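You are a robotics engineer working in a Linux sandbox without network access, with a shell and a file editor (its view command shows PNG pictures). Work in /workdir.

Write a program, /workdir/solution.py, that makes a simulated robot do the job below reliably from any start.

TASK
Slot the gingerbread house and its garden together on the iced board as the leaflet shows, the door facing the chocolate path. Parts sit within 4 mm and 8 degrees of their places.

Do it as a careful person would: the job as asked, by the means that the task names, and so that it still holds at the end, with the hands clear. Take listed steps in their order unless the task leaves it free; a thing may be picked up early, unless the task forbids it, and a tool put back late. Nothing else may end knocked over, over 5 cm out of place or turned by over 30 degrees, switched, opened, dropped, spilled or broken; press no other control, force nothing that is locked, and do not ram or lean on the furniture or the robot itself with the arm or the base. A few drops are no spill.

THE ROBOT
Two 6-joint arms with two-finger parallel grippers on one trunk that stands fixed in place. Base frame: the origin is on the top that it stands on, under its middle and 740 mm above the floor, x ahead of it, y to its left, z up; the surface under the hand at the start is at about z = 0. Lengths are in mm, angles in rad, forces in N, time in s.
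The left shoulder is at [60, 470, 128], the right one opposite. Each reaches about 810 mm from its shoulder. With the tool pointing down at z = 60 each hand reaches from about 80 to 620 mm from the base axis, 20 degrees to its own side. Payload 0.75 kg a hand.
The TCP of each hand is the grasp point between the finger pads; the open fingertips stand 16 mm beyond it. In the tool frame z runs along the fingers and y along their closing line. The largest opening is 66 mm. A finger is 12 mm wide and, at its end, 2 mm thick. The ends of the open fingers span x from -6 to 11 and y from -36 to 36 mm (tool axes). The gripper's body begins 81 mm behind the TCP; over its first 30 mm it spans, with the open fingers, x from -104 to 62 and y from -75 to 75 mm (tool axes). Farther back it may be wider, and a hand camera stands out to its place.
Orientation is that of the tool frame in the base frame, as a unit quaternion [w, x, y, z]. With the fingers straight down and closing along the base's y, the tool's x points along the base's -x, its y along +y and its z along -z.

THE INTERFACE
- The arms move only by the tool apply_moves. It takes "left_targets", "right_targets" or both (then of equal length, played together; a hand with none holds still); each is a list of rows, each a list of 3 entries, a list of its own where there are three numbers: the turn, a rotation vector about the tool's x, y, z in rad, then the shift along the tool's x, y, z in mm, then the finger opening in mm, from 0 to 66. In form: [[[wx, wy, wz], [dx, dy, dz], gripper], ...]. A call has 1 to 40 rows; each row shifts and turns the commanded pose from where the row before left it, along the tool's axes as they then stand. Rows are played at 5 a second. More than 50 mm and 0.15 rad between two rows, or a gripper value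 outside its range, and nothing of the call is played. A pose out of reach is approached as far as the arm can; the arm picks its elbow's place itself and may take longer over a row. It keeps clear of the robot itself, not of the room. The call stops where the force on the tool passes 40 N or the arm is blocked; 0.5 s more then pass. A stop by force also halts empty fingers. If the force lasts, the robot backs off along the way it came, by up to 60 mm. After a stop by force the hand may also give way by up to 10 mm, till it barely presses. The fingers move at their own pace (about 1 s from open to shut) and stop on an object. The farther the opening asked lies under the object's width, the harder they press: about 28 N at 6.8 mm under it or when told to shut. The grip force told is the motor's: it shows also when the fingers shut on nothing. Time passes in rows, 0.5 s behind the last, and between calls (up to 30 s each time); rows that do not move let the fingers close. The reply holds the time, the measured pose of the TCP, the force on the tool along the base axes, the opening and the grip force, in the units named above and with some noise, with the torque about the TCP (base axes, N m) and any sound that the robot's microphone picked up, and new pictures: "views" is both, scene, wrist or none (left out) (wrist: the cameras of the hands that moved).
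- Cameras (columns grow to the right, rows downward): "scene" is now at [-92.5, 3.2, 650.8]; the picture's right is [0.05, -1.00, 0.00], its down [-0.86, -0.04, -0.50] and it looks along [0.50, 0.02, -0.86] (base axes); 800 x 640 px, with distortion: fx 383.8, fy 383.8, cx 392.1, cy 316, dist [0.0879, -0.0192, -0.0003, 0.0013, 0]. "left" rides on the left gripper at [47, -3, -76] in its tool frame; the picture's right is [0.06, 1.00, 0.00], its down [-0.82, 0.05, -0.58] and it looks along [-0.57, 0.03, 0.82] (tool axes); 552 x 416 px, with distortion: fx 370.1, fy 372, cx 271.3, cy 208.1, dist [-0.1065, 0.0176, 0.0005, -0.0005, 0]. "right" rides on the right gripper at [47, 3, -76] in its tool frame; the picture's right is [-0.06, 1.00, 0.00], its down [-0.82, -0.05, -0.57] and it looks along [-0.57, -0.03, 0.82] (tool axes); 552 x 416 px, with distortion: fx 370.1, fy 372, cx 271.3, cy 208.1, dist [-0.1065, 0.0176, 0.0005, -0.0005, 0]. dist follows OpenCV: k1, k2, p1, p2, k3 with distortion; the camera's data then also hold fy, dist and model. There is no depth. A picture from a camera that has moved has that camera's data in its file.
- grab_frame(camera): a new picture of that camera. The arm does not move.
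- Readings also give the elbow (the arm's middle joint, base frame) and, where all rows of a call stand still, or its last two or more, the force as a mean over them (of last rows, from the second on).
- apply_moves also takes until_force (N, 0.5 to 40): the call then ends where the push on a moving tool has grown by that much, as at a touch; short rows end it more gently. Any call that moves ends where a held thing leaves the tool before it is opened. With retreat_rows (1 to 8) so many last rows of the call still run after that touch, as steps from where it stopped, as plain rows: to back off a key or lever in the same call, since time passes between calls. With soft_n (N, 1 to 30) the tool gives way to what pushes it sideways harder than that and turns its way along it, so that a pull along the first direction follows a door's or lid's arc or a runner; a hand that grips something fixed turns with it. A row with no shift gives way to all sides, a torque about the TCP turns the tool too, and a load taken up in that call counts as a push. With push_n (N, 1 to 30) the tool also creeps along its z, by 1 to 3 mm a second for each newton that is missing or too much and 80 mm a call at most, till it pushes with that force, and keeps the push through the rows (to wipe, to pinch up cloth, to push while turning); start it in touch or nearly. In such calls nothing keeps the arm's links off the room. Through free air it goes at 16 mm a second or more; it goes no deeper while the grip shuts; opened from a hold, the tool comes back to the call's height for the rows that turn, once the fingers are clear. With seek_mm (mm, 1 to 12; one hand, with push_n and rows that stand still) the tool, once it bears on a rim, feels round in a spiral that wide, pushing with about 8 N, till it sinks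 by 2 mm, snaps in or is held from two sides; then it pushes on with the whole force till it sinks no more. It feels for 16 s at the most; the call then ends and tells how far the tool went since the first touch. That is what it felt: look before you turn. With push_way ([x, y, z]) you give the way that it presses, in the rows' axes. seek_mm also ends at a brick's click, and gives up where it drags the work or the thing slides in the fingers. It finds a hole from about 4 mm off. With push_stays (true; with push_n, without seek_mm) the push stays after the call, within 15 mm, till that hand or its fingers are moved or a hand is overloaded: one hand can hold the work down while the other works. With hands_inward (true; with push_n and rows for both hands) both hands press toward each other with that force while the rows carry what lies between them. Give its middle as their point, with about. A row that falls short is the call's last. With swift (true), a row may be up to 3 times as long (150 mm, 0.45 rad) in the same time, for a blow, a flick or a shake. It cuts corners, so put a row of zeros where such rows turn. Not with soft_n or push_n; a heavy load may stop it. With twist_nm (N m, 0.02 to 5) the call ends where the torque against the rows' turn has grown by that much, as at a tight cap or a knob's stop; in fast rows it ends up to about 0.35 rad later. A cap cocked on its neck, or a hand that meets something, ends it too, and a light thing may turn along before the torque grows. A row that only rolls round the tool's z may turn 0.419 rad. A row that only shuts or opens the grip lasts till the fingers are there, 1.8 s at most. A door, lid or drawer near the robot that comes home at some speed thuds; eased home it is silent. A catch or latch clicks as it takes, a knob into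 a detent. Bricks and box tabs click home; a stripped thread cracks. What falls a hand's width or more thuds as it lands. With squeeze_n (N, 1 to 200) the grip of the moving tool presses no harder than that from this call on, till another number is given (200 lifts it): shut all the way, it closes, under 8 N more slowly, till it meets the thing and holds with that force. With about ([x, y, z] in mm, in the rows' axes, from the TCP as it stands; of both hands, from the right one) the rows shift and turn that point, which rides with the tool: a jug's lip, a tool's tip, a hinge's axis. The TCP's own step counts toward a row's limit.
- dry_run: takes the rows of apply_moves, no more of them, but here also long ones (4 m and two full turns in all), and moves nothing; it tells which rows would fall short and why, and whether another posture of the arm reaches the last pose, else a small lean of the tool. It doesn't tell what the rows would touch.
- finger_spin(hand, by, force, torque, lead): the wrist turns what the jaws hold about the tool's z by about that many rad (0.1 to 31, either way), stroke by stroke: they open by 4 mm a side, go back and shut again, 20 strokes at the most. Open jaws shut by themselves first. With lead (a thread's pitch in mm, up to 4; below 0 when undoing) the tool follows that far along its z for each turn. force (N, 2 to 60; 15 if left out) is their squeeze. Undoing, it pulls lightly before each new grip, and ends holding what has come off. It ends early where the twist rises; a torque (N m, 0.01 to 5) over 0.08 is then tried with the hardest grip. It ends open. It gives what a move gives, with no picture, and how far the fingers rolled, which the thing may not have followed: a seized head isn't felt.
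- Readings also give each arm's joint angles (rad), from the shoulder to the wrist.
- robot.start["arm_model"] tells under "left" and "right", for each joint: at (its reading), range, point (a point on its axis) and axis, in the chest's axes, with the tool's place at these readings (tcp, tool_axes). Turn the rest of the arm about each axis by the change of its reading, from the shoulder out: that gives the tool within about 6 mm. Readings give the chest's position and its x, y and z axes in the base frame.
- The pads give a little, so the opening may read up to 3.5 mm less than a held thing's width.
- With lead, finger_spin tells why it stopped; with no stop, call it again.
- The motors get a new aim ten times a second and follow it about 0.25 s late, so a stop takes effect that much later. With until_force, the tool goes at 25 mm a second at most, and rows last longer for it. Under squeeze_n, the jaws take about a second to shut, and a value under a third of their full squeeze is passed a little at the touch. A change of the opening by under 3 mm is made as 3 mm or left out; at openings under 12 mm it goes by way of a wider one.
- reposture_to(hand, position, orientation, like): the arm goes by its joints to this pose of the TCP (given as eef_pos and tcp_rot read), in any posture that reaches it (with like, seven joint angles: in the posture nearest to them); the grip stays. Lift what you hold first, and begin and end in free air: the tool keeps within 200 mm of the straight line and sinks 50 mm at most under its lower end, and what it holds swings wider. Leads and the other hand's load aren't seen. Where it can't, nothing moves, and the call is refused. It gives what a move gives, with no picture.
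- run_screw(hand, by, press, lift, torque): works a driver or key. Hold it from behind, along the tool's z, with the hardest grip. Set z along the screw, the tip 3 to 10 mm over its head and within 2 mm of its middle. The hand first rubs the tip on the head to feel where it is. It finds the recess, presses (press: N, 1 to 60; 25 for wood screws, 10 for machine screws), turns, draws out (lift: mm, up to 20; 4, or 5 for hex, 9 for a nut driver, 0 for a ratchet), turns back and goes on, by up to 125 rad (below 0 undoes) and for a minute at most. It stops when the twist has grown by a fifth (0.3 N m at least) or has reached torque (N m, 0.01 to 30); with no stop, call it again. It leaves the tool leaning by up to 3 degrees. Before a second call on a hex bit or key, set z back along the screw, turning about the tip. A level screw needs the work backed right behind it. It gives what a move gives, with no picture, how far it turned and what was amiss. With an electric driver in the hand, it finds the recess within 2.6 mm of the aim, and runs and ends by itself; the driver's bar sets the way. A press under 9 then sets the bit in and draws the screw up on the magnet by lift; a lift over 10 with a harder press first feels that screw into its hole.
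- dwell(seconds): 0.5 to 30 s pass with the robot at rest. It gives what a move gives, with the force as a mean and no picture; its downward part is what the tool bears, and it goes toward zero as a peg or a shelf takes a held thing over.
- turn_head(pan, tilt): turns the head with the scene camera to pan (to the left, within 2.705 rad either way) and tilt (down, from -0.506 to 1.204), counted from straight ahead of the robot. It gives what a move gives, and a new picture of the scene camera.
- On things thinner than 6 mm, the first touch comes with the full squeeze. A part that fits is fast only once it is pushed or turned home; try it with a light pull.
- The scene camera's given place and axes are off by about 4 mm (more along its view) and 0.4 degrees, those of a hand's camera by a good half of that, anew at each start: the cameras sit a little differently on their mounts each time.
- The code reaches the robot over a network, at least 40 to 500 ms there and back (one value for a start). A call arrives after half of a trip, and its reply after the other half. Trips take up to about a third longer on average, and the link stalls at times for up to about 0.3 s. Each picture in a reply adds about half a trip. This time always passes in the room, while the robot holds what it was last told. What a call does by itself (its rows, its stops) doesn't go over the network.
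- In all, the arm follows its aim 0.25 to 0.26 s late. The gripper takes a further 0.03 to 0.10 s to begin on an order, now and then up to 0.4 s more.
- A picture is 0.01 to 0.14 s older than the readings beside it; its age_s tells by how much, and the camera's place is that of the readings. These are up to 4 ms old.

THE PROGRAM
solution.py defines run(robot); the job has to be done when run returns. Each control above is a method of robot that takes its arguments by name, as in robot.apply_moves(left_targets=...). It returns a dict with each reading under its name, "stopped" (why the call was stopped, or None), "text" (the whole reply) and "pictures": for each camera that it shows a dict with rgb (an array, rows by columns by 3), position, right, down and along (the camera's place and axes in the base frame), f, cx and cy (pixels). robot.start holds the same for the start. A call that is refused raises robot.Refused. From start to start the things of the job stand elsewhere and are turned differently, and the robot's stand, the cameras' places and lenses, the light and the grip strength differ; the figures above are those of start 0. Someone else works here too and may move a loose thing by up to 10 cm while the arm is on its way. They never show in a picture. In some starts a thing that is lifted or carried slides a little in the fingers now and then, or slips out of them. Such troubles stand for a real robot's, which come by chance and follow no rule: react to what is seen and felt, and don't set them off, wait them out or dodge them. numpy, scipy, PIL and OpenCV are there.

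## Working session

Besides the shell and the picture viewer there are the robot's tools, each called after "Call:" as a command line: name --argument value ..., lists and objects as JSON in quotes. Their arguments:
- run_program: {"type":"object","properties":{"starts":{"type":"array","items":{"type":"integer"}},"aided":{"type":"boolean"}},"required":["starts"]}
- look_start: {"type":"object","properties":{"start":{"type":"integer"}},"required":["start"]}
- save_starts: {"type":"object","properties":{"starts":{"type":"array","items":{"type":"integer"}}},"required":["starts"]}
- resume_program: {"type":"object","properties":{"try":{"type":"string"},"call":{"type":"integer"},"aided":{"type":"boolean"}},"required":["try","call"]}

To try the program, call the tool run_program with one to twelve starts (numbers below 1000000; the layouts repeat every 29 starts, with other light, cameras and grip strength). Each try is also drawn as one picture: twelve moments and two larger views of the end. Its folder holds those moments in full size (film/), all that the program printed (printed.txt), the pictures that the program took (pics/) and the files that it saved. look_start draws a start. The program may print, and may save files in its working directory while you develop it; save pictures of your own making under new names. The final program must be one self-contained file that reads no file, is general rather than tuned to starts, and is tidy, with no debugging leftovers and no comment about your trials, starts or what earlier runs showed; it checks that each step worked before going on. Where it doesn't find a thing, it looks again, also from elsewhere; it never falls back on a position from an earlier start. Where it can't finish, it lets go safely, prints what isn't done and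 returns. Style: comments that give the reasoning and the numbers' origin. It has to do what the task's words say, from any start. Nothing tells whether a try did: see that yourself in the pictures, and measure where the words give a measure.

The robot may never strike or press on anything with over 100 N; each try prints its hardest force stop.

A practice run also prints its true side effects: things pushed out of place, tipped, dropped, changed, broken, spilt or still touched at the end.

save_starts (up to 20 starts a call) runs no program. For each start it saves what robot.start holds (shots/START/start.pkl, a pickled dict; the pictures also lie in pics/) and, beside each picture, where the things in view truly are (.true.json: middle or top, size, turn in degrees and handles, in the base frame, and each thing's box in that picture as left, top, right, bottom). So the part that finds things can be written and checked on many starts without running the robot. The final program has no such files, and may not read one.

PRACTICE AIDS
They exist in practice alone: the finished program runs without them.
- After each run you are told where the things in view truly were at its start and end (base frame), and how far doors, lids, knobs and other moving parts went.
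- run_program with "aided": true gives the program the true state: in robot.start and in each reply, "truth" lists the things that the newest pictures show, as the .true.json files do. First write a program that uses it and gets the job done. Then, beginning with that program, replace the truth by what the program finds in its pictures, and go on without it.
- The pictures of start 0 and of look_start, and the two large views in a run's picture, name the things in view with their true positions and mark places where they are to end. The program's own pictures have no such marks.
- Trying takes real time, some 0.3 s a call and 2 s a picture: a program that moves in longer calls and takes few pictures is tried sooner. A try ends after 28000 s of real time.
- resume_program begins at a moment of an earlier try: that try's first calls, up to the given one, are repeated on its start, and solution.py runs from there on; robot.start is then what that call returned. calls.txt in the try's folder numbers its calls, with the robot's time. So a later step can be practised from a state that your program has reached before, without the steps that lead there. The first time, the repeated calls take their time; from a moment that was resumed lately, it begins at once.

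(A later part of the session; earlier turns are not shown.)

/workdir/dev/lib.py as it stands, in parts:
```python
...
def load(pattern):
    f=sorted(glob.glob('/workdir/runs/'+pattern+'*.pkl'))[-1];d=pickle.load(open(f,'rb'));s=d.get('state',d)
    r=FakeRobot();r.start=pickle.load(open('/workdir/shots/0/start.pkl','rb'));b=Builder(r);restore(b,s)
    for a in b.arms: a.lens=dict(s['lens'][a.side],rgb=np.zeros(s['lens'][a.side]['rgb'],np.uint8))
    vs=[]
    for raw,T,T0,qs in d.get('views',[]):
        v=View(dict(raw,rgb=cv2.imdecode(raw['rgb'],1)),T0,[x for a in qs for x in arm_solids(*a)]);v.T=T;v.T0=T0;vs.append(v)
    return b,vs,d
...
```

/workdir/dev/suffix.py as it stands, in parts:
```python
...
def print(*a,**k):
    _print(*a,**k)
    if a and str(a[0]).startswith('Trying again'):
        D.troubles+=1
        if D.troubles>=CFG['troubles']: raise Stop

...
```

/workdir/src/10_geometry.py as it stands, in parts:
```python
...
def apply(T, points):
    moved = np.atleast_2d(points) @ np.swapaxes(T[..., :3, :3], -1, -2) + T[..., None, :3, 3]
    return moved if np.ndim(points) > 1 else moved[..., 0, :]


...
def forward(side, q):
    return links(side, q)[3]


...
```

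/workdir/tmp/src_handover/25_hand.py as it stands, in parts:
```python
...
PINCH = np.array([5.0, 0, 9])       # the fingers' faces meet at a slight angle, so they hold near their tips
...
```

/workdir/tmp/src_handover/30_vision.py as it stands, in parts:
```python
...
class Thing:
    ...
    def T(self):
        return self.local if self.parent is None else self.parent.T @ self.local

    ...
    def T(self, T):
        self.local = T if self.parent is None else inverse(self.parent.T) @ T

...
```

```bash
cd /workdir && grep -v '^$' runs/058_start3/printed.txt | grep -E 'route|TAKE|INSERT|Trying|!!|LAY|shut' | awk '$1>=900 || /Trying/' | cut -c1-170 | head -80
```

```text
 921 1391  848s  route man left 8.6 [ 0.  0. 78.] w8 z[ 0.1 -0.  -1. ] b36 ('via', True, array([150., -60.,   0.])) 8s
 921 1391  848s  TAKE left man [ 0.  0. 78.] w8 z[ 0.1 -0.  -1. ] b36
 947 1430  860s   shut left from 10.4/0 to 7.0/8
 955 1436  863s  INSERT left man [-115.   186.7    0. ]
 985 1483  886s  route man right 1.3 [ 0.  0. 78.] w8 z[ 0.3 -0.  -1. ] b36  1s
 985 1483  886s  TAKE right man [ 0.  0. 78.] w8 z[ 0.3 -0.  -1. ] b36
1017 1526  897s   shut right from 10.4/0 to 7.0/8
1023 1531  899s  INSERT right man [-112.  -45.   14.]
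1059 1574  928s  route lollipop right 3.3 [ 0.  0. 58.] w30 z[-0.7 -0.4 -0.7] b30  4s
1059 1574  944s  route lollipop right 8.9 [ 0.  0. 58.] w30 z[ 0.3  0.5 -0.8] b30 ('via', False, array([429.,  56.,  14.])) 16s
1059 1574  944s  TAKE right lollipop [ 0.  0. 58.] w30 z[-0.7 -0.4 -0.7] b30
1085 1622  957s   shut right from 32.2/0 to 28.5/5
1093 1628  960s  INSERT right lollipop [ 36. -75.  14.]
1134 1700 1008s  route lollipop right 2.1 [ 0.  0. 60.] w9 z[-0.5  0.  -0.9] b36  1s
1134 1700 1008s  TAKE right lollipop [ 0.  0. 60.] w9 z[-0.5  0.  -0.9] b36
1163 1739 1020s   shut right from 10.7/0 to 8.1/9
1170 1745 1022s  INSERT right lollipop [-36. -75.  14.]
1203 1790 1058s  route fence right 8.9 [ 0.  0. 33.] w8 z[-0.  0. -1.] b36 ('via', True, array([150.,  -0.,   0.])) 7s
1203 1790 1063s  route fence right 8.9 [ 0.  0. 33.] w8 z[ 0.1 -0.  -1. ] b36 ('via', True, array([150., -60.,   0.])) 5s
1203 1790 1063s  TAKE right fence [ 0.  0. 33.] w8 z[-0.  0. -1.] b36
1232 1837 1076s   shut right from 10.4/0 to 7.4/10
1240 1843 1078s  INSERT right fence [-55.5 194.4   0. ]
1271 1888 1103s  route fence left 1.5 [ 0.  0. 33.] w8 z[-0.  0. -1.] b36  1s
1271 1888 1110s  route fence right 9.0 [ 0.  0. 33.] w8 z[ 0.1 -0.  -1. ] b36 ('via', True, array([125., -60.,   0.])) 6s
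1271 1888 1110s  TAKE left fence [ 0.  0. 33.] w8 z[-0.  0. -1.] b36
1294 1926 1121s   shut left from 10.0/0 to 7.4/10
1301 1931 1124s  INSERT left fence [  98. -100.   14.]
1324 1970 1149s     !! left stopped in row 1 (left hand): the held thing left the tool; the commanded pose is now the measured one ['heard: crash'] [0.9, -0.8, 0.9]
Trying again: the left arm stopped: stopped in row 1 (left hand): the held thing left the tool; the commanded pose is now the measured one.
1407 2165 1237s  route fence right 8.9 [ 0.  0. 33.] w8 z[ 0.1 -0.  -1. ] b36 ('via', True, array([150., -60.,   0.])) 5s
1407 2165 1237s  TAKE right fence [ 0.  0. 33.] w8 z[ 0.1 -0.  -1. ] b36
1450 2223 1256s   shut right from 10.0/0 to 7.4/11
1458 2230 1259s  INSERT right fence [-115.9  186.8    0. ]
1490 2280 1288s  route fence left 1.6 [ 0.  0. 33.] w8 z[ 0.2 -0.  -1. ] b36  1s
1490 2280 1288s  TAKE left fence [ 0.  0. 33.] w8 z[ 0.2 -0.  -1. ] b36
1525 2329 1305s   shut left from 10.4/0 to 7.4/9
1533 2335 1308s  INSERT left fence [  98. -100.   14.]
1617 2424 1373s     !! rezero refused
Trying again: the fence does not go in.
1771 2649 1575s  route fence left 8.8 [ 0.  0. 33.] w8 z[ 0.2 -0.  -1. ] b36 ('via', True, array([150., 150.,   0.])) 4s
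1771 2649 1575s  INSERT left fence [ 93.1 214.    0. ]
1799 2683 1595s  route fence left 1.5 [ 0.  0. 33.] w8 z[-0.2  0.  -1. ] b36  0s
1799 2683 1595s  TAKE left fence [ 0.  0. 33.] w8 z[-0.2  0.  -1. ] b36
1828 2714 1606s   shut left from 10.4/0 to 7.4/8
1835 2719 1608s  INSERT left fence [  98. -100.   14.]
Trying again: the fence does not go in.
2085 3076 1896s  route fence left 8.8 [ 0.  0. 33.] w8 z[-0.2  0.  -1. ] b36 ('via', True, array([150., 150.,   0.])) 5s
2085 3076 1896s  INSERT left fence [ 92.8 214.1   0. ]
2113 3108 1917s  route fence left 1.5 [ 0.  0. 33.] w8 z[ 0.2 -0.  -1. ] b36  0s
2113 3108 1917s  TAKE left fence [ 0.  0. 33.] w8 z[ 0.2 -0.  -1. ] b36
2134 3133 1925s   shut left from 9.6/0 to 7.0/14
2141 3139 1927s  INSERT left fence [  98. -100.   14.]
Trying again: the fence does not go in.
2355 3447 2125s  LAY DOWN left
Trying again: no fence can be brought to its place.
2437 3638 2216s  route fence right 2.3 [ 0.  0. 33.] w8 z[ 0.7 -0.  -0.7] b54  1s
2437 3638 2216s  TAKE right fence [ 0.  0. 33.] w8 z[ 0.7 -0.  -0.7] b54
2476 3687 2236s   shut right from 10.4/0 to 7.4/10
2483 3692 2239s  INSERT right fence [ -98. -100.   14.]
2590 3934 2372s  route fence right 9.1 [ 0.  0. 33.] w8 z[-0.  0. -1.] b36 ('via', True, array([150.,  -0.,   0.])) 5s
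2590 3934 2372s  TAKE right fence [ 0.  0. 33.] w8 z[-0.  0. -1.] b36
2611 3966 2382s   shut right from 10.0/0 to 7.4/11
2619 3972 2385s  INSERT right fence [-56.  194.4   0. ]
2651 4015 2410s  route fence left 1.5 [ 0.  0. 33.] w8 z[-0.  0. -1.] b36  0s
2651 4015 2410s  TAKE left fence [ 0.  0. 33.] w8 z[-0.  0. -1.] b36
2675 4048 2421s   shut left from 10.4/0 to 7.4/9
2682 4053 2424s  INSERT left fence [  98. -100.   14.]
2827 4190 2538s     !! rezero refused
Trying again: the fence does not go in.
```

```bash
cd /workdir && cat > dev/c3.py <<'EOF'
from lib import *
np.set_printoptions(precision=1)
d=sorted(glob.glob('runs/'+sys.argv[1]+'*'))[-1];C=pickle.load(open(d+'/calls.pkl','rb'));names=dict((int(l.split()[0]),l.split()[-1]) for l in open(d+'/calls.txt'))
for r in sys.argv[2:]:
    a,b=map(int,r.split('-'))
    for n,sd,_,q,m,aim,gap,f,sq in C:
        if a<=n<=b: T=forward(sd,q);print(n,sd[0],names.get(n,'')[:5],apply(T,PINCH),T[:3,2].round(2)*10,'gap',gap,sq,'f',f)
EOF
./py dev/c3.py 058_start7 975-991; ./py dev/c3.py 058_start3 1290-1325;  grep -v '^$' runs/058_start3/printed.txt | awk '$1>=1294 && $1<=1325' | cut -c1-220
```

```text
975 l apply [249.9 247.8  88.4] [ 0.1  1.1 -9.9] gap 23.4 0.1 f [-0.5, 0.6, -2.2]
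976 l apply [250.4 248.1  88.4] [ 0.1  1.1 -9.9] gap 11.2 0.0 f [0.9, -0.7, -1.1]
977 l dwell [250.7 248.2  88.5] [ 0.2  1.1 -9.9] gap 11.4 0.1 f [1.3, -2.3, -1.5]
978 l apply [250.7 248.   88.6] [ 0.2  1.1 -9.9] gap 11.4 0.1 f [-0.7, -0.7, -2.0]
979 l apply [251.  248.1  88.7] [ 0.2  1.1 -9.9] gap 25.3 0.1 f [-0.8, 0.6, -1.2]
980 l dwell [250.9 247.9  89. ] [ 0.2  1.1 -9.9] gap 25.3 0.0 f [-0.3, -0.1, -1.6]
981 l apply [251.1 247.9  89.1] [ 0.2  1.1 -9.9] gap 25.3 0.1 f [-1.0, 0.1, -2.6]
982 l apply [251.2 247.9  89.2] [ 0.2  1.1 -9.9] gap 10.2 0.1 f [-1.6, -0.2, -2.5]
983 l dwell [251.4 247.8  89.4] [ 0.2  1.1 -9.9] gap 10.2 0.1 f [-1.1, -0.4, -1.2]
984 l apply [251.4 247.9  89.6] [ 0.2  1.1 -9.9] gap 10.2 0.0 f [-3.4, 3.5, -3.5]
985 l apply [251.3 247.6  89.7] [ 0.2  1.1 -9.9] gap 7.8 10.4 f [0.3, 0.3, 0.1]
986 l dwell [251.3 247.5  89.8] [ 0.2  1.1 -9.9] gap 7.8 10.5 f [0.0, 0.9, 0.4]
987 l apply [250.8 247.4  96.7] [ 0.2  1.1 -9.9] gap 7.8 10.9 f [-0.2, 0.2, -7.9]
988 l apply [252.  247.2 105.1] [ 0.2  1.1 -9.9] gap 7.8 10.7 f [0.2, 0.0, -6.3]
989 l apply [252.2 246.8 111. ] [ 0.2  1.1 -9.9] gap 9.0 8.9 f [0.1, 0.1, -6.4]
990 l apply [251.2 247.3 113.7] [ 0.2  1.1 -9.9] gap 9.0 8.8 f [0.6, -0.7, -6.8]
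991 l apply [251.3 247.5 115.8] [ 0.2  1.1 -9.9] gap 9.0 8.3 f [0.9, -2.9, -4.6]
1290 l apply [149.3   1.7  31.1] [  0.1   0.1 -10. ] gap 10.0 0.1 f [0.5, -1.9, -1.4]
1291 l dwell [149.3   1.7  31.3] [  0.1   0.  -10. ] gap 10.0 0.0 f [1.0, -2.6, -1.1]
1292 l apply [149.3   1.7  31.4] [  0.1   0.  -10. ] gap 10.0 0.1 f [0.9, -1.4, -0.1]
1293 l apply [149.1   2.8  31.7] [  0.1   0.1 -10. ] gap 7.4 10.2 f [0.2, 3.1, -0.9]
1294 l dwell [149.2   2.5  32. ] [  0.1   0.1 -10. ] gap 7.4 10.3 f [-0.2, 2.7, 0.5]
1295 l apply [148.9   2.1  39.3] [  0.1   0.1 -10. ] gap 7.4 10.2 f [1.2, 1.5, -5.4]
1296 l apply [149.8   1.5  46.4] [  0.1   0.1 -10. ] gap 7.4 10.9 f [-0.7, 1.5, -5.8]
1297 l apply [149.1   2.6  51.3] [  0.1   0.1 -10. ] gap 7.4 10.7 f [0.0, 0.9, -6.4]
1298 l apply [149.    2.6  54.5] [  0.1   0.1 -10. ] gap 7.4 10.5 f [0.1, 2.2, -6.4]
1299 l apply [149.1   2.2  56. ] [  0.1   0.1 -10. ] gap 7.4 10.6 f [-0.3, 0.4, -6.0]
1300 l apply [149.4   2.1  59.3] [  0.1   0.1 -10. ] gap 7.4 10.2 f [0.3, -3.0, -5.9]
1301 l apply [149.5   1.7  60.7] [  0.1   0.  -10. ] gap 7.4 10.4 f [1.1, -7.6, -3.9]
1302 l apply [ 199.1 -112.3  374. ] [-0.4 -8.8 -4.7] gap 7.4 10.7 f [-4.3, 9.4, -6.3]
1303 l apply [462.6 112.8  74.8] [ -0.1  -0.  -10. ] gap 7.4 10.0 f [-14.0, 11.0, -1.5]
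1304 l apply [464.2 111.9  78.3] [ -0.1  -0.  -10. ] gap 7.4 10.7 f [-8.3, 8.5, -4.0]
1305 r apply [499.    7.1  97.6] [-0.1  8.9 -4.6] gap 25.5 0.0 f [-6.5, -4.8, 2.9]
1306 r apply [498.9   7.1  97.2] [-0.1  8.9 -4.6] gap 25.5 0.0 f [2.8, 1.6, -0.6]
1307 r apply [498.8   6.7  96.8] [-0.1  8.9 -4.6] gap 65.5 0.0 f [2.6, 1.8, -0.9]
1308 r dwell [498.7   6.7  96.8] [-0.1  8.9 -4.6] gap 65.5 0.1 f [3.4, 1.2, -0.5]
1309 r apply [498.7   6.7  96.7] [-0.1  8.9 -4.6] gap 65.5 0.0 f [4.3, 1.6, 0.1]
1310 r apply [493.5  19.1 130.8] [ 0.4  7.4 -6.7] gap 65.5 0.0 f [4.6, 3.2, -4.3]
1311 r apply [493.6  18.6 131.1] [ 0.4  7.4 -6.8] gap 65.5 0.0 f [-5.4, -4.7, -3.3]
1312 l apply [463.5 114.5  72.8] [-0.2 -1.3 -9.9] gap 7.4 10.3 f [14.4, -11.5, 0.5]
1313 l repos [463.2 115.1  72.1] [-0.2 -1.3 -9.9] gap 7.4 10.5 f [-1.6, 2.0, -1.7]
1314 l apply [461.7 114.1  73. ] [-0.2 -1.3 -9.9] gap 7.4 10.6 f [13.0, -10.3, -1.4]
1315 l apply [461.3 115.6  67.4] [-0.2 -1.3 -9.9] gap 7.4 10.6 f [1.9, -2.4, 3.5]
1316 l apply [461.4 115.8  62.3] [-0.2 -1.3 -9.9] gap 7.4 9.8 f [3.2, -3.0, 4.6]
1317 l apply [461.6 115.6  60. ] [-0.1 -1.3 -9.9] gap 7.4 10.2 f [3.0, -1.9, 2.9]
1318 l apply [461.5 116.1  56.6] [-0.1 -1.3 -9.9] gap 7.4 10.4 f [5.4, -4.4, 4.7]
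1319 l apply [462.1 117.1  59.4] [-0.1 -1.3 -9.9] gap 7.4 10.8 f [14.1, -10.7, 0.1]
1320 l apply [462.2 117.8  59.8] [-0.1 -1.3 -9.9] gap 7.4 10.7 f [13.4, -9.8, -0.7]
1321 l apply [462.3 118.3  58.8] [-0.1 -1.3 -9.9] gap 7.4 10.8 f [1.2, -1.9, 4.1]
1322 l apply [462.  118.2  58.3] [-0.1 -1.3 -9.9] gap 7.4 10.3 f [11.2, -9.0, 3.0]
1323 l apply [461.5 118.1  57.1] [-0.1 -1.3 -9.9] gap 7.4 10.4 f [8.4, -7.9, -4.3]
1324 l apply [463.  120.3  58.6] [-0.1 -1.4 -9.9] gap 0.0 0.1 f [0.9, -0.8, 0.9]
1325 l repos [462.9 120.7  58.6] [-0.1 -1.3 -9.9] gap 0.0 0.0 f [0.7, -0.4, -0.5]
1294 1926 1121s   shut left from 10.0/0 to 7.4/10
1301 1931 1124s  INSERT left fence [  98. -100.   14.]
1311 1959 1140s    pin fence True  moved [-2.4  2.2 -1.2] [-0.9 -0.   0. ] est-true [ 2.6 -1.5 -0.7] tilt 1/1 yaw 83/-97
1311 1959 1140s   measured 0.90/37 0.80/114 0.81/103 board 0.20/4 0.97/63 0.97/77 off goal [ 3.6 -1.4 31. ] [-0.6  0.2 -0.4] miss 31.2 0.8 cams 1.4 0.9 1.2
1311 1959 1140s   corner first 8.0
1324 1970 1149s     !! left stopped in row 1 (left hand): the held thing left the tool; the commanded pose is now the measured one ['heard: crash'] [0.9, -0.8, 0.9]
```

```bash
cd /workdir && wc -l src/*.py && ls runs | tail -8 && cat mk.sh && cat sm && ls dev
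```

```text
   160 src/10_geometry.py
   311 src/20_shapes.py
    57 src/25_hand.py
   335 src/30_vision.py
   277 src/40_room.py
   182 src/50_arm.py
   275 src/60_plan.py
   257 src/70_team.py
   378 src/80_job.py
  2232 total
054_start0
055_start0
056_start0
057_start0
058_start0
058_start14
058_start3
058_start7
#!/bin/bash
# mk.sh final | mk.sh "python dict updates"
cd /workdir; cat src/[1-8]*.py > solution.py
if [ "$1" != final ]; then sed "s/^#CFG/CFG.update($1)/" dev/suffix.py >> solution.py; fi
python3 -c "import ast;ast.parse(open('solution.py').read())"; wc -l solution.py
#!/bin/bash
# sm RUN : summary of the troubles in each start of a run
cd /workdir; for d in runs/$1*; do echo "== $d"; grep -v '^$' $d/printed.txt | grep -E "${P:-Trying|!!|HARD|LOSE|slide|LAY|SHOVE|shoved|END|TRUE|finished|Error|File|Giving}" | cut -c1-${W:-260} | tail -${N:-40}; done
__pycache__
an1.py
b1.py
b2.py
b3.py
b4.py
ba0.py
c1.py
c2.py
c3.py
cam.py
ed.py
f1.py
f2.py
faces.py
k1.py
kin.py
lib.py
mm.py
p1.py
plot.py
r1.py
s1.py
suffix.py
t1.py
t2.py
t3.py
t4.py
t5.py
t6.py
t7.py
t8.py
xc.py
xf.py
xh.py
xh.sh
xh2.py
xh3.py
xl.py
```

```bash
cd /workdir && cat src/80_job.py
```

```text
# --------------------------------------------------------------------------- building

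IN_HAND = (3, 1.5, 3), (3, 5, 3)        # mm and degrees by which a part may have moved in the fingers
HOPS = [(0, 0), (0, 0), (0, 1.5), (0, -1.5), (1.5, 0), (-1.5, 0)]     # mm aside for each try at a slot


class Descent:
    """A held part's way down into its place, by the latest measure of both."""

    def __init__(self, arm, place, board):
        self.arm, self.part, self.place, self.board = arm, arm.load, place, board
        self.up, self.top = place.up(place.goal(board)), place.depth + HOVER
        self.brink = min(self.top - 6, place.entry + 12)        # the height at which it is lined up

    def point(self):
        return apply(self.part.local, self.place.point)

    def tool(self, height, move=np.eye(4)):
        """The tool's pose with the part so high over its place, and moved so in its own axes."""
        return shift(height * self.up) @ self.place.goal(self.board) @ move @ inverse(self.part.local)

    def miss(self):
        return self.arm.miss(self.tool(0), self.point())

    def rise_to(self, height):
        self.arm.slide(shift((height + self.miss() @ self.up) * self.up) @ self.arm.T, self.point(), self.up, 7)

    def sink(self, height, move):
        return self.arm.slide(self.tool(height, move), self.point(), -self.up, 5, self.place.entry - height)

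    def straight(self, aside):
        self.arm.settle(self.tool(self.brink, aside), self.point(), self.up)
        self.sink(0, aside)

    def corner_first(self, aside, tilt):
        """A slot leaves 0.5 mm at each end. A long foot that meets the bevel there swings in the fingers toward
        that end and jams. So the low corner goes 4 mm below the bevel, 2.5 mm from its end, and then up against it."""
        arm, point, height = self.arm, self.point(), SLOT_DEPTH - BEVEL
        sense, drop = np.sign(tilt), self.part.kind.foot / 2 * np.sin(abs(tilt) * DEG)
        short, long = (aside @ shift(along * sense * X) @ spin(Y, tilt) for along in (-2, 1.5))
        arm.settle(self.tool(self.brink, short), point, self.up)
        if arm.slide(self.tool(height, short), point, -self.up, 5, BEVEL + drop) > 2.5:
            return
        arm.slide(self.tool(height, long), point, sense * self.place.goal(self.board)[:3, 0], 3)
        # As the part comes level the hand turns on by 3 mm at the foot, which keeps the corner against that end.
        pinch = apply(inverse(self.part.local), PINCH)
        swing = shift(pinch) @ pose(rot(Y, -3 * sense / pinch[2])) @ shift(-pinch)
        level = aside @ shift(0.5 * sense * X) @ swing
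        ends = solve_joints(arm.side, np.array([self.tool(height, long), self.tool(4, level)]))
        for q in np.linspace(*ends, int(extent(arm.side, *ends)[1] / (2 * DEG)) + 2)[1:]:
            arm.nudge(forward(arm.side, q), point, self.up, 0)
        self.sink(0, level)
        self.part.T = self.part.T @ inverse(swing)


class Builder(Team):
    """Takes parts and slots them in."""

    def stand_off(self, arm, tool, least, opening, solids):
        """How far back along its axis the hand begins or ends a straight run to tool:
        least mm, or up to 42 more where that is farther from other things."""
        backs = least + np.arange(0, 43, 6)
        q = solve_joints(arm.side, tool @ shift(np.outer(-backs, Z)))
        gap = np.where(joint_room(q) > 0, clearance(arm.side, q, opening, solids), -FAR)
        passable = np.minimum.accumulate(gap) >= min(gap[0], 6) - 1
        return backs[np.argmax(np.minimum(gap, 22) * passable - 99 * ~passable)]

    def opening_for(self, arm, part, grip):
        """As wide as the neighbours allow, so that the fingers pass the part with room to spare."""
        q = solve_joints(arm.side, part.T @ grip["T"] @ shift(np.outer([0, -0.5, -1], grip["back"] * Z)))
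        solids = self.obstacles(arm, part)
        options = np.minimum(grip["width"] + SPARE + np.array([0, 3, 6, 10]), 66)
        gap = np.array([clearance(arm.side, q, opening, solids).min() for opening in options])
        return options[np.argmax(np.minimum(gap, (options - grip["width"]) / 2) + options / 100)]

    def take(self, arm, part, grip):
        """Looks at a resting part from close by, grips it and lifts it."""
        room, tool = self.room, part.T @ grip["T"]
        self.make_way(arm, solve_joints(arm.side, np.array([tool, shift(lift_of(part)) @ tool])))
        opening = self.opening_for(arm, part, grip)
        back = self.stand_off(arm, tool, grip["back"], opening, self.obstacles(arm))
        self.go(arm, solve_joints(arm.side, tool @ shift(-back * Z)), opening)
        views = [self.look(arm)]
        if part.parent in (room.rack, room.tray):
            room.refit(views, part.parent)
        if not self.pinpoint(views, part, shift(part.middle()), (2.5, 2.5, 1), 2.5):
            room.lose(part)
            raise Trouble(f"the {part.name} is not where it was")
        # Beside a flat part the fingertips go right down to the ground.
        tool = shift(-1.5 * part.kind.lies(part.T) * Z) @ part.T @ grip["T"]
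        way, lift, arm.grip = tool[:3, 2], lift_of(part), grip
        arm.settle(tool @ shift(-back * Z), PINCH, way)
        if arm.slide(tool, PINCH, way, 10, grip["back"] - 8) < 4:
            arm.grasp(grip["width"])
        if not grip["width"] - 4.5 < arm.gap < grip["width"] + 3:
            arm.set_opening(opening)
            self.back_off(arm)
            raise Trouble(f"the fingers missed the {part.name}")
        room.pick(part, arm)
        if arm.slide(shift(lift) @ arm.T, PINCH, unit(lift), 7) > 6:
            self.let_go(arm)
            raise Trouble(f"the {part.name} does not come free")

    def let_go(self, arm):
        part, arm.load = arm.load, None
        self.room.note(part)
        grip = arm.grip.copy()
        grip["T"] = inverse(part.T) @ arm.T
        arm.set_opening(self.opening_for(arm, part, grip))
        self.back_off(arm)

    def back_off(self, arm):
        """Draws the open fingers straight back from a part."""
        back = self.stand_off(arm, arm.T, arm.grip["back"], arm.opening, self.obstacles(arm))
        arm.slide(arm.T @ shift(-back * Z), PINCH, -arm.T[:3, 2], 10)
        arm.grip = None

    def measure(self, views, part, place, frame, shifts, turns):
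        """Finds the part and those it sits on, all relative to the board as the same pictures show it."""
        room, anchors = self.room, [anchor.part for anchor, _ in place.anchors]
        for view in views:
            self.register(view)
        doubts = [camera_doubt(view) for view in views] + [Doubt(a, shift(a.middle()), 0.7, 0.7) for a in anchors]
        if anchors:
            fit(views, [room.board] + anchors, room.things(), doubts)
        seen = self.pinpoint(views, part, frame, shifts, turns)
        if seen:
            fit(views, [part, room.board] + anchors, room.things(), doubts + [Doubt(part, frame, shifts, turns)])
        return seen

    def watch(self, arm, part, place, count, keep_clear, shifts, turns):
        """Measures a part at its place by this hand's picture and count of the other hand's, or more if need be."""
        landmarks = [self.room.board] + [anchor.part for anchor, _ in place.anchors]
        frame = arm.T @ shift(PINCH) if arm.load else shift(part.middle())
        views = [self.look(arm)]
        for more in (count, 1, 1):
            views = self.observe(self.other(arm), part, more, landmarks, views, keep_clear)
            if self.measure(views, part, place, frame, shifts, turns):
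                return
        raise Trouble(f"the {part.name} is not seen where it should be")

    def tilt_for(self, way):
        """The tilt in degrees, to the roomier side, that puts the corners of a long foot
        up to 8.6 mm apart in height; 0 where the part is to go in straight."""
        arm, part, place = way.arm, way.part, way.place
        pinch = apply(inverse(part.local), PINCH)
        if place.flat or place.anchors or part.kind.foot < 40 or arm.grip["width"] != 8 or pinch[2] < 25:
            return 0
        tilts = np.array([-1, 1]) * min(8.6 / part.kind.foot / DEG, 8)
        q = solve_joints(arm.side, way.tool(SLOT_DEPTH - BEVEL, spin(Y, tilts)))
        space = np.minimum(clearance(arm.side, q, arm.gap, solids_of(self.room.things(part))), 100 * joint_room(q) + 6)
        return tilts[space.argmax()] * (space.max() > 1)

    def insert(self, arm, place):
        """Holds the part over its place, has the other hand look at it from two sides, and lowers it."""
        room, part = self.room, arm.load
        goal = place.goal(room.board)
        costs = place_costs(arm.side, part.kind, goal, place, arm.held_by(), solids_of(room.things(part)), 0.06)
        if np.isinf(costs).all():
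            raise Trouble(f"the {part.name} cannot be put there by this grip")
        part.T = part.T @ part.kind.turns[costs.argmin()]
        way = Descent(arm, place, room.board)
        tilt = self.tilt_for(way)
        course = solve_joints(arm.side, np.array([way.tool(way.top), way.tool(0), way.tool(way.brink, spin(Y, tilt)),
                                                  way.tool(0) @ shift(-(arm.grip["back"] + 30) * Z)]))
        self.make_way(arm, course)
        self.go(arm, course[0])
        sweep = [solid for q in course[1:] for solid in arm_solids(arm.side, q, arm.gap + 17)] + part.solids(goal)
        self.watch(arm, part, place, 2, sweep, *IN_HAND)
        try:
            entered = False
            for attempt, hop in enumerate(HOPS):
                aside = shift(np.r_[hop, 0] * (not place.flat))
                if entered:
                    way.sink(0, np.eye(4))
                elif tilt:
                    way.corner_first(aside, tilt)
                else:
                    way.straight(aside)
                self.watch(arm, part, place, 1, sweep, 1.5, 3)
                short = way.miss() @ -way.up
                if short < 2 and norm(way.miss()) < (4 if place in room.places else 8):
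                    break
                # Once it has entered, it may only have slid in the fingers.
                entered = not entered and short < place.entry - 4 and arm.askew(way.tool(0)) < 3.5
                if not entered:
                    way.rise_to(way.brink)
                    self.watch(arm, part, place, 2, sweep, 1.5, 3)
            else:
                raise Trouble(f"the {part.name} does not go in")
        except Trouble:
            way.rise_to(way.top)
            raise
        self.let_go(arm)
        if not self.measure([self.look(arm), self.look(self.other(arm))], part, place, shift(part.middle()), 1.5, 2):
            room.lose(part)
            raise Trouble(f"the {part.name} did not stay where it was put")
        room.note(part)

    def find_in_hand(self, arm):
        """Seeks the held part however it may have swung about the pinch, and tells if it was seen."""
        part, pinch = arm.load, arm.T @ shift(PINCH)
        views = self.observe(self.other(arm), Part(part.name, part.T), 2, views=[self.look(arm)], distances=(200, 260))
        moves = shift(grid(np.arange(-12, 13, 4), [0], np.arange(-12, 25, 4)))[:, None] @ spin(Y, np.arange(0, 360, 6))
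        rolls = spin(Z, np.arange(0, 180, 30) if part.name == "lollipop" else [0])
        poses = ((pinch @ moves @ inverse(pinch) @ part.T).reshape(-1, 1, 4, 4) @ rolls).reshape(-1, 4, 4)
        before = part.T
        seen = hunt(views, part, self.room.things(part), poses, 2.5, 5, np.inf) > 0.5
        part.T = part.T if seen else before
        return seen

    def lay_down(self, arm):
        """Lowers whatever the hand holds till it touches open table, and lets go."""
        solids = self.obstacles(arm)
        spots = grid(np.arange(110, 540, 25), np.arange(-360, 361, 30), [30])
        free = gaps(spots[:, None], 50, solids + FURNITURE[1:] + SHOULDER_ZONES)
        tools = pose(rot(Z, np.arange(4) * np.pi / 2) @ np.diag([-1., 1, -1]), spots[:, None] + 110 * Z)
        high, low = (solve_joints(arm.side, shift(-down * Z) @ tools).reshape(-1, 6) for down in (0, 120))
        cost = norm((high - arm.q) * LEVER) / 50 - np.repeat(free, 4)
        best = np.argmin(np.where(np.minimum(joint_room(high), joint_room(low)) > 0.05, cost, np.inf))
        self.go(arm, high[best])
        arm.slide(forward(arm.side, low[best]), PINCH, -Z, 5)
        self.room.lose(arm.load)
        arm.load = arm.grip = None
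        arm.set_opening(66)
        arm.travel([arm.q, high[best]])

    def shove_tray(self, part):
        """Frees a part that is wedged beside the tray: the shut fingertips push the tray 30 mm away from it.
        That is done once each way at most, so the tray stays within the 50 mm that the task allows."""
        tray, box = self.room.tray, self.room.tray.shape.solids[0][0]
        beside = (apply(inverse(tray.T), part.middle()) - box.middle)[:2]
        axis = np.argmax(np.abs(beside) - box.half[:2])
        if axis in self.shoved or not -10 < abs(beside[axis]) - box.half[axis] < 40:
            return False
        arm, way, along = self.arms[1], -np.sign(beside[axis]) * tray.T[:3, axis], tray.T[:3, 1 - axis]
        # The tips go 7 mm below the tray's top, 8 mm from its edge; the nearer its middle, the less it turns.
        offset, lean, roll = grid(np.arange(-90, 91, 10), [0, 10, 20], [0, 180]).T
        edge = apply(tray.T, box.middle) - (box.half[axis] + 8) * way + 2 * Z
        frames = pose(axes_from(-Z - np.outer(np.tan(lean * DEG), way), along), edge + np.outer(offset, along))
        tools = frames @ spin(Z, roll) @ shift(-FINGER_TIP.mean(0))
        starts, solids = tools @ shift(-50 * Z), solids_of(self.room.things())
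        q = solve_joints(arm.side, np.array([starts, tools, shift(34 * way) @ tools]))
        gap = np.minimum(clearance(arm.side, q[0], 0, solids), clearance(arm.side, q[1], 0, solids))
        merit = np.where((joint_room(q) > 0.05).all(0) & (gap > 0), np.minimum(gap, 4) - np.abs(offset) / 40, -np.inf)
        if np.isinf(merit).all():
            return False
        best = merit.argmax()
        self.go(arm, q[0, best], 0)
        down = tools[best, :3, 2]
        arm.settle(starts[best], PINCH, down)
        if arm.slide(tools[best], PINCH, down, 8, 18) < 3:
            self.shoved.add(axis)
            pushed = 30 - arm.slide(shift(34 * way) @ arm.T, PINCH, way, 6)
            part.ride(None)
            tray.T = shift(pushed * way) @ tray.T
            arm.slide(shift(-4 * way) @ arm.T, PINCH, -way, 4)
        arm.slide(arm.T @ shift(-60 * Z), PINCH, -down, 10)
        self.room.lose(part)
        return True

    def carry(self, place, parts, aside=False):
        """Takes the handiest of these parts one leg along its route to the place."""
        held = [arm.load for arm in self.arms if arm.load]
        routes = [(find_route(self.room, part, place, aside), part) for part in held or parts]
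        route, part = min(routes, key=lambda option: option[0].cost, default=(NO_ROUTE, None))
        if route is NO_ROUTE:
            if held:
                self.lay_down(part.holder())
            elif not any(self.shove_tray(part) for part in parts if part.kind.lies(part.T)):
                raise Trouble(f"no {place.name} can be brought to its place")
            return self.survey()
        arm = self.arms[route.side == "right"]
        if not held:
            self.take(arm, part, route.grip)
        self.insert(arm, route.target)

    def recover(self):
        """Gets the hands out of wherever they stopped and looks at everything anew."""
        for arm in self.arms:
            if arm.load:
                arm.rest(5)
                if arm.gap < arm.grip["width"] / 2:
                    self.room.lose(arm.load)
                    arm.load = None
            if arm.grip is not None and not arm.load:
                arm.set_opening(min(max(arm.opening, arm.grip["width"] + SPARE), 66))
                self.back_off(arm)
        self.find_fittings()
        for arm in self.arms:
            if arm.load and not self.find_in_hand(arm):
                self.lay_down(arm)
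        self.survey()

    def persist(self, finished, step):
        """Repeats a step till its aim is reached or it has gone wrong four times, and ends with empty hands."""
        troubles, upset = 0, False
        for _ in range(12):
            try:
                if upset or self.misplaced(self.overview()):
                    self.recover()
                upset = False
                if troubles >= 4:
                    for arm in self.arms:
                        if arm.load:
                            self.lay_down(arm)
                    return
                if not finished():
                    step()
                if finished():
                    return
            except Trouble as trouble:
                print(f"Trying again: {trouble}.")
                troubles, upset = troubles + 1, True

    def clear_board(self):
        """Lollipops that have fallen on or beside the board are laid aside while a hand can still get at them."""
        room = self.room
        place = next(place for place in room.places if place.name == "lollipop")

        def strays():
            return [part for part in room.parts if part.name == place.name and part.known and room.in_the_way(part)]

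        for count in reversed(range(len(strays()))):
            self.persist(lambda: len(strays()) <= count, lambda: self.carry(place, strays(), aside=True))

    def fill(self, place):
        room = self.room
        earlier = room.places[:room.places.index(place)]

        def spares():
            return [part for part in room.parts if part.name == place.name and part.known and part.place not in earlier]

        self.persist(lambda: place.done(room.board) or not place.ready(),
                     lambda: self.carry(place, [place.part] if place.part else spares()))

    def build(self):
        """Goes through the leaflet, and again for what could not be done or has come undone."""
        room = self.room
        retry(self.begin)
        retry(self.survey)
        room.put_in_order()
        self.clear_board()
        for _ in range(3):
            for place in room.places:
                if not place.done(room.board):
                    self.fill(place)
            retry(self.recover)
            if all(place.done(room.board) for place in room.places):
                return

    def withdraw(self):
        """Ends with empty hands, well clear of the work."""
        for arm in self.arms:
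            with contextlib.suppress(Trouble):
                if arm.load:
                    retry(self.lay_down, arm)
                retry(self.go, arm, PARK[arm.side], 66)


def retry(step, *arguments):
    for _ in range(2):
        try:
            return step(*arguments)
        except Trouble as trouble:
            print(f"Trying again: {trouble}.")
    return step(*arguments)


def run(robot):
    builder = Builder(robot)
    try:
        builder.build()
    except Trouble as trouble:
        print(f"Giving up: {trouble}.")
    builder.withdraw()
    missing = [place.name for place in builder.room.places if not place.done(builder.room.board)]
    print("Not in place: " + ", ".join(missing) + "." if missing else "The house and its garden are built.")
```

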